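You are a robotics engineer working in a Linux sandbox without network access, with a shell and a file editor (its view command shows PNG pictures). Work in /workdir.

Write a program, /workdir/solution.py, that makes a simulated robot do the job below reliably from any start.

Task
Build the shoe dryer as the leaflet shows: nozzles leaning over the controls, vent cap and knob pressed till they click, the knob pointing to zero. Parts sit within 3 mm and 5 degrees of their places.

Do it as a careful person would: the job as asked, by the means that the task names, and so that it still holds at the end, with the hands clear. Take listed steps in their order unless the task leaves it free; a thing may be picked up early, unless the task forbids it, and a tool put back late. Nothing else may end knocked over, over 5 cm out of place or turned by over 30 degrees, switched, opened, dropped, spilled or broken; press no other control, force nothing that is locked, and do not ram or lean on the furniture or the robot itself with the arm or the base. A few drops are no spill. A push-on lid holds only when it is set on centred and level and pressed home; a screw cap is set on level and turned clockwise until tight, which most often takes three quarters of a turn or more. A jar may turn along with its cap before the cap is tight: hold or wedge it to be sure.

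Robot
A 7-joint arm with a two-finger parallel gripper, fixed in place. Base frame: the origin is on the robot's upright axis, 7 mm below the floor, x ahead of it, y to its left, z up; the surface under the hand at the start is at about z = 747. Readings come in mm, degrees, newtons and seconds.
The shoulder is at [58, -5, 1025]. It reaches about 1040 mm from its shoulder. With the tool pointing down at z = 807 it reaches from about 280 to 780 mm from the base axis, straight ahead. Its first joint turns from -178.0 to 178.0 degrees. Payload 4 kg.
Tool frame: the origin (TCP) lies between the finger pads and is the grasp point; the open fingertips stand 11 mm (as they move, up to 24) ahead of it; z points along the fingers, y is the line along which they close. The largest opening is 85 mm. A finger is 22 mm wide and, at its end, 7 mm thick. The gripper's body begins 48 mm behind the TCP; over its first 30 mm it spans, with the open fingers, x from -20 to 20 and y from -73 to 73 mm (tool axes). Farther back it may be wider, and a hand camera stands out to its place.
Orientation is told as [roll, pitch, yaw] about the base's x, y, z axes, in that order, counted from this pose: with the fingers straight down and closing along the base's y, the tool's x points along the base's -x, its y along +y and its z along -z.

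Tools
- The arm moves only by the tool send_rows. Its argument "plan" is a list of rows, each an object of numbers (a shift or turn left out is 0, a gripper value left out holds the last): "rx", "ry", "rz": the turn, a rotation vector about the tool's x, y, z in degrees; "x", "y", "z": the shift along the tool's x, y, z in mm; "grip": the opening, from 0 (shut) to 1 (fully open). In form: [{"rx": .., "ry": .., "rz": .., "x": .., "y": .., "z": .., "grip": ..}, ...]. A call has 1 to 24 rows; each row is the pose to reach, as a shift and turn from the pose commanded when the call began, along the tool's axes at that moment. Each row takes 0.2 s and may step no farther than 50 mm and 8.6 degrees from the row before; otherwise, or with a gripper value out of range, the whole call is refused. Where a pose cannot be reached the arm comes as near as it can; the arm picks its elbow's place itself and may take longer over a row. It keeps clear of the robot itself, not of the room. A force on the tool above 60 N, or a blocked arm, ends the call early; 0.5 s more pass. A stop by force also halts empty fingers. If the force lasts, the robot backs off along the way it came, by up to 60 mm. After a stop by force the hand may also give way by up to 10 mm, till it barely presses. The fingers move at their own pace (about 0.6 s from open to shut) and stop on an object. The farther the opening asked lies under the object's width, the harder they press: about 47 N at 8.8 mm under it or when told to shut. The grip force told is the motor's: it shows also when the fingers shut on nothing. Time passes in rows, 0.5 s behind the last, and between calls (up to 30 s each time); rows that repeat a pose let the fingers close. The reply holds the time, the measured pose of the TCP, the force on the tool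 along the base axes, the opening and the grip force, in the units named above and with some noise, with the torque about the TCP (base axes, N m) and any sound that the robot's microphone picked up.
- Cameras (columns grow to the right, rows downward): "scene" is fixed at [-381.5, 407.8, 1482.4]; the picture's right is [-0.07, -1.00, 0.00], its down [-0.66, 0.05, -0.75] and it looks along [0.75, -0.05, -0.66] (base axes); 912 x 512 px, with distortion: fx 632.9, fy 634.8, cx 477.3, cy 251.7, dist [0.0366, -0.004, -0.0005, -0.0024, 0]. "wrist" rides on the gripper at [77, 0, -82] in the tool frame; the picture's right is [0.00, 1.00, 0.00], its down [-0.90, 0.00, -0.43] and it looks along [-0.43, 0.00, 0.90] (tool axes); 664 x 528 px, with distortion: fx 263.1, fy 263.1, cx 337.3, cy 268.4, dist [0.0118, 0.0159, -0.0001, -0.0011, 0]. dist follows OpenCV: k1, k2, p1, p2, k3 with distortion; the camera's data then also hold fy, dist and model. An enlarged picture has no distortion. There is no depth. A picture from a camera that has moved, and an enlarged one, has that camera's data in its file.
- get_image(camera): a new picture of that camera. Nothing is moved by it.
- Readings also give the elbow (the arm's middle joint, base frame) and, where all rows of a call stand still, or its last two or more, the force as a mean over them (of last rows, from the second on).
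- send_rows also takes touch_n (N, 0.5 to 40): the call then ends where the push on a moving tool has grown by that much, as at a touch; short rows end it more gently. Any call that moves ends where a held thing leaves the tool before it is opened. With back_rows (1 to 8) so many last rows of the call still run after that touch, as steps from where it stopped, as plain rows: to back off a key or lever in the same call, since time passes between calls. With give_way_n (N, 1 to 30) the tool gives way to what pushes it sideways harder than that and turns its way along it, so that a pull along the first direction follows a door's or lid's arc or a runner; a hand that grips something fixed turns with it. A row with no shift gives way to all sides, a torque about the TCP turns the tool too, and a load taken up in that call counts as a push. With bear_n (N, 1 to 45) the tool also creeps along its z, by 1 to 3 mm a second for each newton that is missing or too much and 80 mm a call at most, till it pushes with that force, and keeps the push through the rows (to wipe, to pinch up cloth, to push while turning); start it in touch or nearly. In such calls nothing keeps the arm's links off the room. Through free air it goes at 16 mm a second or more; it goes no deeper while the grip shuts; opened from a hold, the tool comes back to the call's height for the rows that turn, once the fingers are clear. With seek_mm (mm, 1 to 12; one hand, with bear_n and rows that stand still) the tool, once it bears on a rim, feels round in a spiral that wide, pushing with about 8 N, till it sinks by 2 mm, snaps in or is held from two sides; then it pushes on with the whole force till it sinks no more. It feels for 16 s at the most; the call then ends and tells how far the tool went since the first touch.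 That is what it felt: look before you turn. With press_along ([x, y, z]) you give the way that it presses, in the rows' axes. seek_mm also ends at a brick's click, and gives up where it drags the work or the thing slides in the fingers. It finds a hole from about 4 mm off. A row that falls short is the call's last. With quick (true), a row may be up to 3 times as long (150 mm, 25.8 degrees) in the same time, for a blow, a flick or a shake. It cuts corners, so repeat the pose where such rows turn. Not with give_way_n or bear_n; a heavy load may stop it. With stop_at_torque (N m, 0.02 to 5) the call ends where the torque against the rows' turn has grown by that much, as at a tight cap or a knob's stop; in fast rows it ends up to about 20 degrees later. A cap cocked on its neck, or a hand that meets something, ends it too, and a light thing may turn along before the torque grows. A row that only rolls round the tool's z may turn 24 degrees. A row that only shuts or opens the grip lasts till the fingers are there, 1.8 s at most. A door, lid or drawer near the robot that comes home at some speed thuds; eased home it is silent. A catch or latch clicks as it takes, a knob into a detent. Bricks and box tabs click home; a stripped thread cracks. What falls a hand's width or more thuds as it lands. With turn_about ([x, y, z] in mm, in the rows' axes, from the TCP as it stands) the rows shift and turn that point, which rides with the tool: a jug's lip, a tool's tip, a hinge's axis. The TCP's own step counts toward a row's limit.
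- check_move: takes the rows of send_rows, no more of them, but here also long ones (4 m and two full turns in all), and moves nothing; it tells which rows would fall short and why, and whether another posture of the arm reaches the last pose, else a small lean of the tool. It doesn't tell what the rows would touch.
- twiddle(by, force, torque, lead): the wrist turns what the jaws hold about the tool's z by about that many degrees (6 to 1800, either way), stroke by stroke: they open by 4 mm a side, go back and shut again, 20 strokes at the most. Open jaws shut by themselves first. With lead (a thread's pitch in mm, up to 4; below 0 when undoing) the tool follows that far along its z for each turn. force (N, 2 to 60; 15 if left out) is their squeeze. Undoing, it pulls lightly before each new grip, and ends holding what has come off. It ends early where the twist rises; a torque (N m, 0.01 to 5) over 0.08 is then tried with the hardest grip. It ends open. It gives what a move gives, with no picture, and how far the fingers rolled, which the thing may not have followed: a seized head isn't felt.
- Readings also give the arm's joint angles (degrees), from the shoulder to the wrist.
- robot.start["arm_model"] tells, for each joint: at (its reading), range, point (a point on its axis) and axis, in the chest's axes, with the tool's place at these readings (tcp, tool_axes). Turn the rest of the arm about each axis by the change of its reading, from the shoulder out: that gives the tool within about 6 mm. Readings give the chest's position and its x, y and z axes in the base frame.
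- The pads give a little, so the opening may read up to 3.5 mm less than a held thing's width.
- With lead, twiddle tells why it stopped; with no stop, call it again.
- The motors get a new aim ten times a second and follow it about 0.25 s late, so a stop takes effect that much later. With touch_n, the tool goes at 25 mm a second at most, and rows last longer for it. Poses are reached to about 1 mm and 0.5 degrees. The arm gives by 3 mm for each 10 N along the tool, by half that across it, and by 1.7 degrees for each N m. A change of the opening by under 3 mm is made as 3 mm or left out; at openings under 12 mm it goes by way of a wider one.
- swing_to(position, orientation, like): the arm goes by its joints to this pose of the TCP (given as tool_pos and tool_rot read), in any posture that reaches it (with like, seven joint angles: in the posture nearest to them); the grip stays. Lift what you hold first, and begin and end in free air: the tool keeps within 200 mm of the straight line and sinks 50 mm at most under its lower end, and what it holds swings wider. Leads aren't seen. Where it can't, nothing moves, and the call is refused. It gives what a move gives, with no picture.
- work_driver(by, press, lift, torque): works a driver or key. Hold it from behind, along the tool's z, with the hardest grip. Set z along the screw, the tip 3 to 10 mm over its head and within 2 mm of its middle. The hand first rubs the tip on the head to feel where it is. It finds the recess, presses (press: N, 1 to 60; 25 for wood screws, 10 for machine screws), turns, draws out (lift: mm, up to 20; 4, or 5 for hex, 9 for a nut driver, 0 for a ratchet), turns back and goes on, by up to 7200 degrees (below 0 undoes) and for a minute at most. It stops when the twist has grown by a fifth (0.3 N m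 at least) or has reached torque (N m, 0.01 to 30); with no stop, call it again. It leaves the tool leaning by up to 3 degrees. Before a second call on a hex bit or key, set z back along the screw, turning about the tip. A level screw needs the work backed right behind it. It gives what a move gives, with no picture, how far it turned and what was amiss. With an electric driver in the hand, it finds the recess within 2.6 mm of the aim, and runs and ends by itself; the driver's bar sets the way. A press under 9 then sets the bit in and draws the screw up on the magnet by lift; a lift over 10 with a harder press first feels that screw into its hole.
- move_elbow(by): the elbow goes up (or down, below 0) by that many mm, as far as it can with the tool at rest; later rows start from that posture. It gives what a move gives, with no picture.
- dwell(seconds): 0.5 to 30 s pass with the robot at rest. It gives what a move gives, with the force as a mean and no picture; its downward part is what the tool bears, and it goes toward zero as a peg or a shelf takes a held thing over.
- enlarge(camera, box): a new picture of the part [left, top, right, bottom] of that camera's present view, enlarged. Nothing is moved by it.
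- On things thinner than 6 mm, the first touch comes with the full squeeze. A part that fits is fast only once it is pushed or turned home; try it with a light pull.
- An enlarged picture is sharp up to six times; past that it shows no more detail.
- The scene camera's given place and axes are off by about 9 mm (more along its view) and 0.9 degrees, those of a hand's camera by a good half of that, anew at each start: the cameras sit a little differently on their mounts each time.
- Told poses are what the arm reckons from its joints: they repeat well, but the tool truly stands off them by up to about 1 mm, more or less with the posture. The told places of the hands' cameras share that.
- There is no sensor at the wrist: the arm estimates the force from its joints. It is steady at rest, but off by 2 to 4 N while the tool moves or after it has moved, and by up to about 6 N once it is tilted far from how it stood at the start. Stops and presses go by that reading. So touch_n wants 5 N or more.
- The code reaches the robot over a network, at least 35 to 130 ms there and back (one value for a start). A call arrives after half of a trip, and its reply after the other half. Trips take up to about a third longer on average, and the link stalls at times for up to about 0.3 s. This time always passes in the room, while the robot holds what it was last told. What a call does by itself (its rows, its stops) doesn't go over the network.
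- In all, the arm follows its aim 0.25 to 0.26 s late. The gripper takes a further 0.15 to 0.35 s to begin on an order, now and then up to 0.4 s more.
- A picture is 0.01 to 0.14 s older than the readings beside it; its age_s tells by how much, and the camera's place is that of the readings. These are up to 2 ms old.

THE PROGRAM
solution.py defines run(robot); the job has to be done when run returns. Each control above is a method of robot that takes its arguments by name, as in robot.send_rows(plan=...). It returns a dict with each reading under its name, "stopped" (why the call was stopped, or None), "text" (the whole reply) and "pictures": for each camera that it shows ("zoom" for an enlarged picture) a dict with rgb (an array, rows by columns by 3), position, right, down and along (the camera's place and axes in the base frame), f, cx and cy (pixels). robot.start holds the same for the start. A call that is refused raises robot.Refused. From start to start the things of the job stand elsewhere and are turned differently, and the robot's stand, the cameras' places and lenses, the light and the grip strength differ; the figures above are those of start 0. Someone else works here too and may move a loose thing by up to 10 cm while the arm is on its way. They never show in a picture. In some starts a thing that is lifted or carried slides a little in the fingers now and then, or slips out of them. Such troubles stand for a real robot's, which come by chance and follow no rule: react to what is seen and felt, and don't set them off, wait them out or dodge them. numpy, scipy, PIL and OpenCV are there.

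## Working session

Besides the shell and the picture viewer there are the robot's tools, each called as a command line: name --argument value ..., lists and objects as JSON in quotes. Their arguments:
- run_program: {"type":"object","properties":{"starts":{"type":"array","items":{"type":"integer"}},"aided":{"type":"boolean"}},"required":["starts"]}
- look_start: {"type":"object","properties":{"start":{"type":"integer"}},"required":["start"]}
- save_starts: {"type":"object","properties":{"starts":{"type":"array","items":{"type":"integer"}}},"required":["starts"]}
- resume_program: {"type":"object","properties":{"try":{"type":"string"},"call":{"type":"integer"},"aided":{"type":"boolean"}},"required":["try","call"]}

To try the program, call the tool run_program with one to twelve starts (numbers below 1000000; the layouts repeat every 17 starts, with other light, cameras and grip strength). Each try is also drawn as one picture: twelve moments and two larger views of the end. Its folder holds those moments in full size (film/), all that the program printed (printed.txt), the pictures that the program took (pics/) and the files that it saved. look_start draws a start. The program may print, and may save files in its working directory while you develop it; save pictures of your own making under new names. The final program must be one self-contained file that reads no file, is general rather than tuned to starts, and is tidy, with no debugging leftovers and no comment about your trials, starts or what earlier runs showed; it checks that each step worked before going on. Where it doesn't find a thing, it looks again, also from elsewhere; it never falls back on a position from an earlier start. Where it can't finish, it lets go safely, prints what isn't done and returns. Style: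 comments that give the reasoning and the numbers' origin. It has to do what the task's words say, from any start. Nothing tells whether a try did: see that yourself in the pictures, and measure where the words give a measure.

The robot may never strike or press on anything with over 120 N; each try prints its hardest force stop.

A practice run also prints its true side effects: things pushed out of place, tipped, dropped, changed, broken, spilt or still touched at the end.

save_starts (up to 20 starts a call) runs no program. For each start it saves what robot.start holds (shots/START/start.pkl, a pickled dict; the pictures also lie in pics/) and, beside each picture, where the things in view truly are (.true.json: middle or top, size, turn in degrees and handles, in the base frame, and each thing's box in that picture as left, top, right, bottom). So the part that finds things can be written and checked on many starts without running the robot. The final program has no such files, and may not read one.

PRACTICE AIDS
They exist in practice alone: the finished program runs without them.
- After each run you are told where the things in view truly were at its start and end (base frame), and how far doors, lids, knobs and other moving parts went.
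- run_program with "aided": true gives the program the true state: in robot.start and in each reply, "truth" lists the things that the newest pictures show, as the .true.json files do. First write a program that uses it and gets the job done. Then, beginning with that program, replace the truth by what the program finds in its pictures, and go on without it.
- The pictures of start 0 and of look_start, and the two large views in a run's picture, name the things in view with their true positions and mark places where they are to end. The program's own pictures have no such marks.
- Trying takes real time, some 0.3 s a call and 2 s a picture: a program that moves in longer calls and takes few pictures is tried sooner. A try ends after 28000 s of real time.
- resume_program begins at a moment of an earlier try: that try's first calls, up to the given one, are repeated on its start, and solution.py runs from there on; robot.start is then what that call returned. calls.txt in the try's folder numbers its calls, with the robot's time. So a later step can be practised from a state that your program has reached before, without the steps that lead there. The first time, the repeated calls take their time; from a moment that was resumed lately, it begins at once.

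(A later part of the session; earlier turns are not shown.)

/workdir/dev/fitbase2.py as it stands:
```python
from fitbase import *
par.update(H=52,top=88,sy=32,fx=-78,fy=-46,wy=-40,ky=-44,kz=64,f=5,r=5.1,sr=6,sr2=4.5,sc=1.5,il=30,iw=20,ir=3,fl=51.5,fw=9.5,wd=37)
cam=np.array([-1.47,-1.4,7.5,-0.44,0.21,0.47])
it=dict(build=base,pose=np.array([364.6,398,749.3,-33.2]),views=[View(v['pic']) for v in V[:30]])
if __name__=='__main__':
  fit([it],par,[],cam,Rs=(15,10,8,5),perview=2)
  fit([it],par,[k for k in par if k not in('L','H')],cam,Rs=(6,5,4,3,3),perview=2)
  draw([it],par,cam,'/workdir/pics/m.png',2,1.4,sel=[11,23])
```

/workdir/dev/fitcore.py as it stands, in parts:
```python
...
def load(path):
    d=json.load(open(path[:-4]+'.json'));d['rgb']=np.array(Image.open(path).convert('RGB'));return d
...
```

View /workdir/pics/m.png

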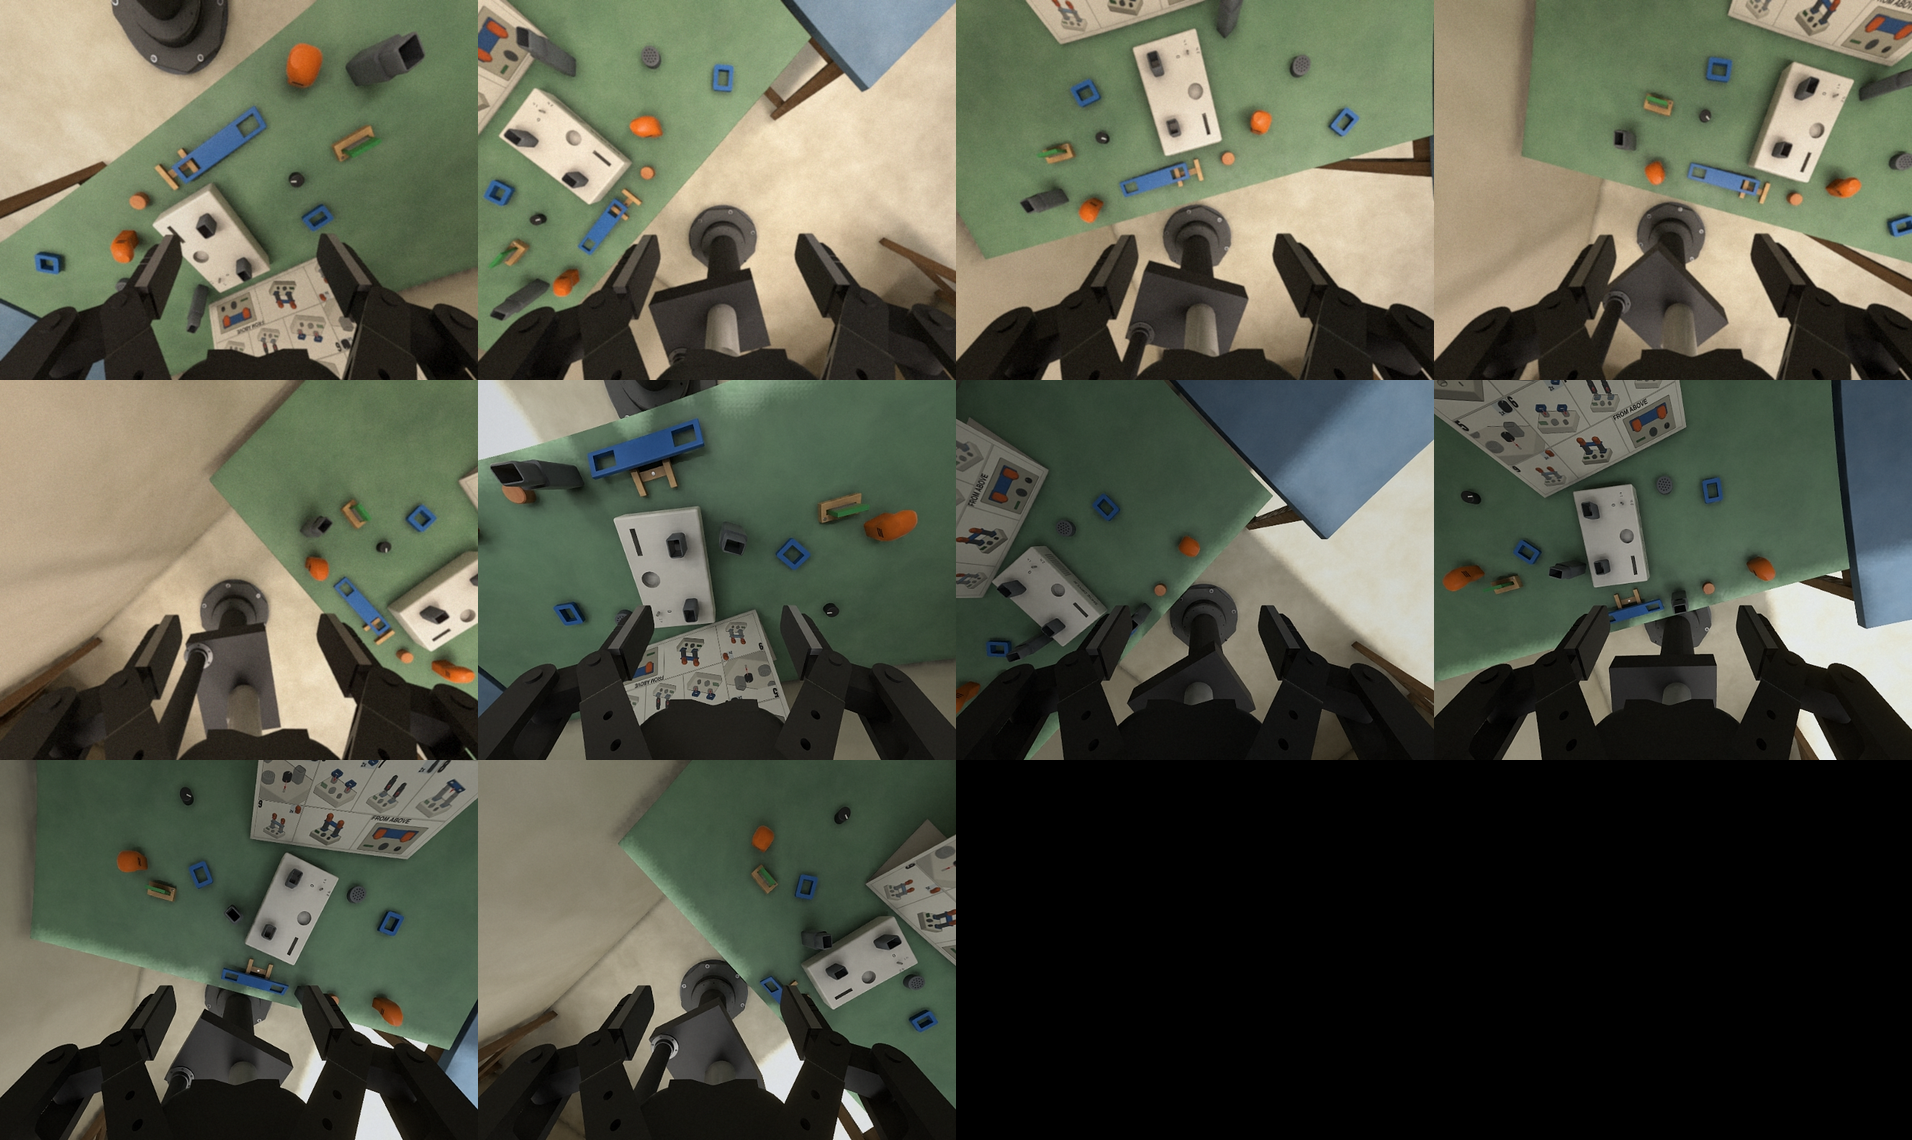

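View /workdir/start0/pics/000_scene.png

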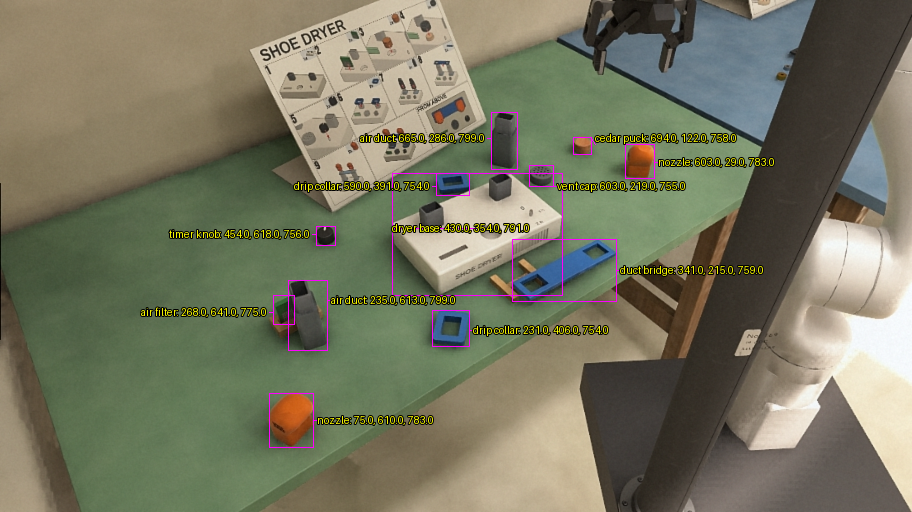

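```bash
cd /workdir && cat dev/fitbase.py dev/fitparts.py dev/fitnoz.py; python - <<'E'
import pickle,json,numpy as np
for a,b in ((2,19),(7,24),(9,26)):
    d=pickle.load(open(f'runs/006_start{b}/views.pkl','rb'))
    t=json.load(open(f'shots/{a}/pics/000_scene.true.json'))
    t=t if isinstance(t,list) else t['things']
    for n in ('dryer base','duct bridge','vent cap'):
        print(a,[ (x['centre'],x['yaw'],x.get('tilt')) for x in t if x['name']==n],b,[(x['centre'],x['yaw'],x.get('tilt')) for x in d['start']['truth'] if x['name']==n])
print(sorted({x['name'] for x in d['start']['truth']}))
print(d['start']['truth'][0])
E
```

```text
from fitcore import *
V=pickle.load(open('/workdir/runs/004_start16/views.pkl','rb'))
def spigot(p,z0,z1,x,y):
    return tube(oblong(p['sl'],p['sw'],p['sr'],z0,x,y),oblong(p['sl'],p['sw'],p['sr'],z1-p['sch'],x,y),oblong(p['sl']-2*p['sc'],p['sw']-2*p['sc'],p['sr2'],z1,x,y),oblong(p['il'],p['iw'],p['ir'],z1,x,y),oblong(p['il'],p['iw'],p['ir'],z0,x,y))
def base(p):
    f=p['f'];rs=[]
    for a in (90,60,30,0): a=np.radians(a);i=f*(1-np.cos(a));rs.append(oblong(p['L']-2*i,p['W']-2*i,max(p['r']-i,.05),p['z0']+f*(1-np.sin(a))))
    for a in (0,30,60,90): a=np.radians(a);i=f*(1-np.cos(a));rs.append(oblong(p['L']-2*i,p['W']-2*i,max(p['r']-i,.05),p['H']-f*(1-np.sin(a))))
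    H=p['H']
    return Shape([solid(*rs),spigot(p,H,p['top'],p['sx'],p['sy']),spigot(p,H,p['top'],-p['sx'],p['sy']),solid(circle(p['kd'],H,p['kx'],p['ky'],12),circle(p['kd'],p['kz']-1.5,p['kx'],p['ky'],12),circle(p['kd2'],p['kz'],p['kx'],p['ky'],12))],
      [rectangle(p['fl'],p['fw'],H,p['fx'],p['fy']),circle(p['wd'],H,p['wx'],p['wy'])])
par=dict(z0=2,L=250,W=150,H=50,f=4,r=4,top=88,sl=36,sw=26,sr=4,sr2=3,sch=3,sc=1.2,il=31,iw=21,ir=1.5,sx=70,sy=35,kd=6,kd2=4,kx=80,ky=-38,kz=64,fl=52,fw=10,fx=-78,fy=-40,wd=36,wx=0,wy=-35)
if __name__=='__main__':
    it=dict(build=base,pose=np.array([364,398,749,-33.]),views=[View(v['pic']) for v in V[:30:6]])
    cam=np.zeros(6)
    fit([it],par,[],cam,Rs=(30,25,20,15))
    fit([it],par,'H top sx sy fx fy wx wy'.split(),cam,Rs=(20,15,10,8,5,4))
    draw([it],par,cam,'/workdir/pics/m.png',3,.9)
from fitbase2 import *
cam=np.array([-1.47,-1.42,7.31,-0.44,0.21,0.47])
def item(name,build,dz=0):
    vs=[v for v in V if v['name']==name];t=vs[0]['truth']
    return dict(build=build,pose=np.array([*t['centre'][:2],t['foot_top_z'][0]+dz+.3,t['yaw']]),views=[View(v['pic']) for v in vs])
def rounded(d,h,f,z0=0): return [circle(d,z0)]+[circle(d-2*f*(1-np.cos(a)),h-f*(1-np.sin(a))) for a in np.radians([0,30,60,90])]
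J={}
J['vent cap']=(lambda p:Shape([solid(*rounded(p['d'],p['h'],p['f']))]),dict(d=44,h=17,f=2))
J['timer knob']=(lambda p:Shape([solid(*rounded(p['d'],p['h'],p['f']))],[rectangle(p['mw'],p['ml'],p['mh'],0,p['my'])]),dict(d=30,h=18,f=2,mw=2.5,ml=10.5,my=8.7,mh=18.3))
J['cedar puck']=(lambda p:Shape([solid(circle(p['d'],0),circle(p['d'],p['h1']),circle(p['d2'],p['h']))]),dict(d=34,h=22,h1=20,d2=31))
J['drip collar']=(lambda p:Shape([tube(oblong(p['l']-2*p['c'],p['w']-2*p['c'],p['r'],0),oblong(p['l'],p['w'],p['r'],p['h1']),oblong(p['l'],p['w'],p['r'],14),oblong(p['il'],p['iw'],p['ir'],14),oblong(p['il2'],p['iw2'],p['ir'],0))]),dict(l=58,w=48,r=7,c=3,h1=4,il=37.5,iw=27.5,ir=2,il2=37.5,iw2=27.5))
J['air duct']=(lambda p:Shape([tube(oblong(p['l'],p['w'],p['r'],0),oblong(p['l'],p['w'],p['r'],p['h1']),oblong(p['sl'],p['sw'],6,p['h2']),oblong(p['sl'],p['sw'],6,p['h']-3),oblong(p['sl']-3.5,p['sw']-3.5,6,p['h']),oblong(p['il'],p['iw'],2,p['h']),oblong(p['il'],p['iw'],2,0))]),dict(l=44,w=34,r=6,h1=75,h2=75,h=105,sl=36,sw=26,il=29,iw=19))
J['air filter']=(lambda p:Shape([solid(oblong(p['l'],p['w'],1,0),oblong(p['l'],p['w'],1,48)),block(p['hl'],p['hw'],-4,p['hh'],p['hx'],p['hy'])],[rectangle(p['sl'],p['sw'],p['hh'],p['hx'],p['hy'])]),dict(l=50,w=8,hl=70,hw=34,hh=12,hx=0,hy=0,sl=53,sw=11))
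J['duct bridge']=(lambda p:Shape([solid(oblong(p['l']-2*p['f'],p['w']-2*p['f'],.5,0),oblong(p['l']-.6*p['f'],p['w']-.6*p['f'],p['r']*.8,.3*p['f']),oblong(p['l'],p['w'],p['r'],p['f']),oblong(p['l'],p['w'],p['r'],8-p['f']),oblong(p['l']-.6*p['f'],p['w']-.6*p['f'],p['r']*.8,8-.3*p['f']),oblong(p['l']-2*p['f'],p['w']-2*p['f'],.5,8))],[rectangle(p['il'],p['iw'],8,s*p['x']) for s in(1,-1)]),dict(l=198,w=44,r=2,f=1.5,il=38,iw=28,x=70))
if __name__=='__main__':
  ims=[]
  for name,(b,p) in J.items():
    print(name);it=item(name,b)
    fit([it],p,[],cam,False,Rs=(15,10),perview=2)
    fit([it],p,list(p),cam,False,Rs=(20,15,10,6,5,4,3,3) if 'bridge' not in name else (6,4,3,3),perview=10)
    draw([it],p,cam,'/tmp/a.png',2,.72,sel=[0,2]);ims.append(np.array(Image.open('/tmp/a.png')))
  ims.append(ims[0]*0)
  Image.fromarray(np.vstack([np.hstack(ims[i:i+2]) for i in range(0,8,2)])).save('/workdir/pics/m.png')
from fitbase2 import *
par.update(z0=2.5,sr2=6,sc=1.75,il=29,iw=19,ir=2)
P='/workdir/runs/005_start15/pics/'
cam15=np.zeros(6)
b=dict(build=base,pose=np.array([331,507,745,-125.]),views=[View(load(P+f'{i:03d}_zoom.png')) for i in(29,32,36,40,43)])
fit([b],par,[],cam15,Rs=(30,25,20,15,10,6,4,3,3),perview=30)
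def noz(p):
    r=[oblong(p['l'],p['w'],p['r'],0),oblong(p['l'],p['w'],p['r'],p['z0'])]
    for k in '123': r.append(oblong(p['l'+k],p['w'+k],p['r'+k],p['z'+k],0,p['y'+k]))
    r.append(oblong(p['l4'],p['w4'],min(p['r4'],p['w4']/2-.01,p['l4']/2-.01),p['z4'],0,p['y4']))
    return Shape([solid(*r)])
p=dict(l=43.5,w=33.5,r=6,z0=26,l1=46,w1=38,r1=10,z1=40,y1=-3,l2=44,w2=42,r2=15,z2=55,y2=-12,l3=36,w3=35,r3=15,z3=66,y3=-20,l4=22,w4=20,r4=9.5,z4=72,y4=-24)
c=np.array([9,484,745.])+turn(z=-148)[:3,:3]@[0,10.5,0]
n=dict(build=noz,pose=np.r_[c,-148],views=[View(load(P+f'{i:03d}_zoom.png')) for i in(4,7,11,15,18,22,25)])
if __name__=='__main__':
  fit([n],p,[],cam15,False,Rs=(20,15),perview=10)
  fit([n],p,list(p),cam15,False,Rs=(20,20,15,15,10,10,8,6,6,6,5,5,4,4,3,3),perview=20)
  draw([n],p,cam15,'/workdir/pics/m.png',4,.72)
2 [([421.0, 431.0, 779.0], -48.0, 0)] 19 [([421.0, 431.0, 784.0], -48.0, 0)]
2 [([330.0, 342.0, 751.0], -46.0, 0)] 19 [([330.0, 342.0, 756.0], -46.0, 0)]
2 [([429.0, 188.0, 743.0], -151.0, 0)] 19 [([429.0, 188.0, 748.0], -151.0, 0)]
7 [([509.0, 368.0, 775.0], 63.0, 0)] 24 [([509.0, 368.0, 778.0], 63.0, 0)]
7 [([338.0, 248.0, 747.0], -32.0, 7)] 24 [([338.0, 248.0, 750.0], -32.0, 7)]
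7 [([729.0, 333.0, 739.0], 47.0, 0)] 24 [([729.0, 333.0, 742.0], 47.0, 0)]
9 [([438.0, 431.0, 789.0], 68.0, 0)] 26 [([438.0, 431.0, 793.0], 68.0, 0)]
9 [([342.0, 242.0, 761.0], -34.0, 0)] 26 [([342.0, 242.0, 765.0], -34.0, 0)]
9 [([766.0, 491.0, 753.0], 89.0, 0)] 26 [([766.0, 491.0, 757.0], 89.0, 0)]
['air duct', 'air filter', 'cedar puck', 'drip collar', 'dryer base', 'duct bridge', 'nozzle', 'timer knob', 'vent cap']
{'name': 'dryer base', 'centre': [438.0, 431.0, 793.0], 'size': [250.0, 150.0, 88.0], 'yaw': 68.0, 'tilt': 0, 'foot_top_z': [749.0, 837.0]}
```

```bash
cd /workdir && python - <<'E'
import pickle,numpy as np
from PIL import Image
v=pickle.load(open('runs/004_start16/views.pkl','rb'))
print(type(v),v[0].keys() if isinstance(v,list) else v.keys())
ims=[]
for i in (3,13,31,33,36,38,58,60,63,65,53,41):
    p=v[i]['pic'];ims.append(np.array(Image.fromarray(np.array(p['rgb'])).resize((480,382))))
Image.fromarray(np.vstack([np.hstack(ims[i:i+4]) for i in (0,4,8)])).save('pics/m.png')
E
```

```text
<class 'list'> dict_keys(['name', 'truth', 'T', 'pic', 'q'])
```

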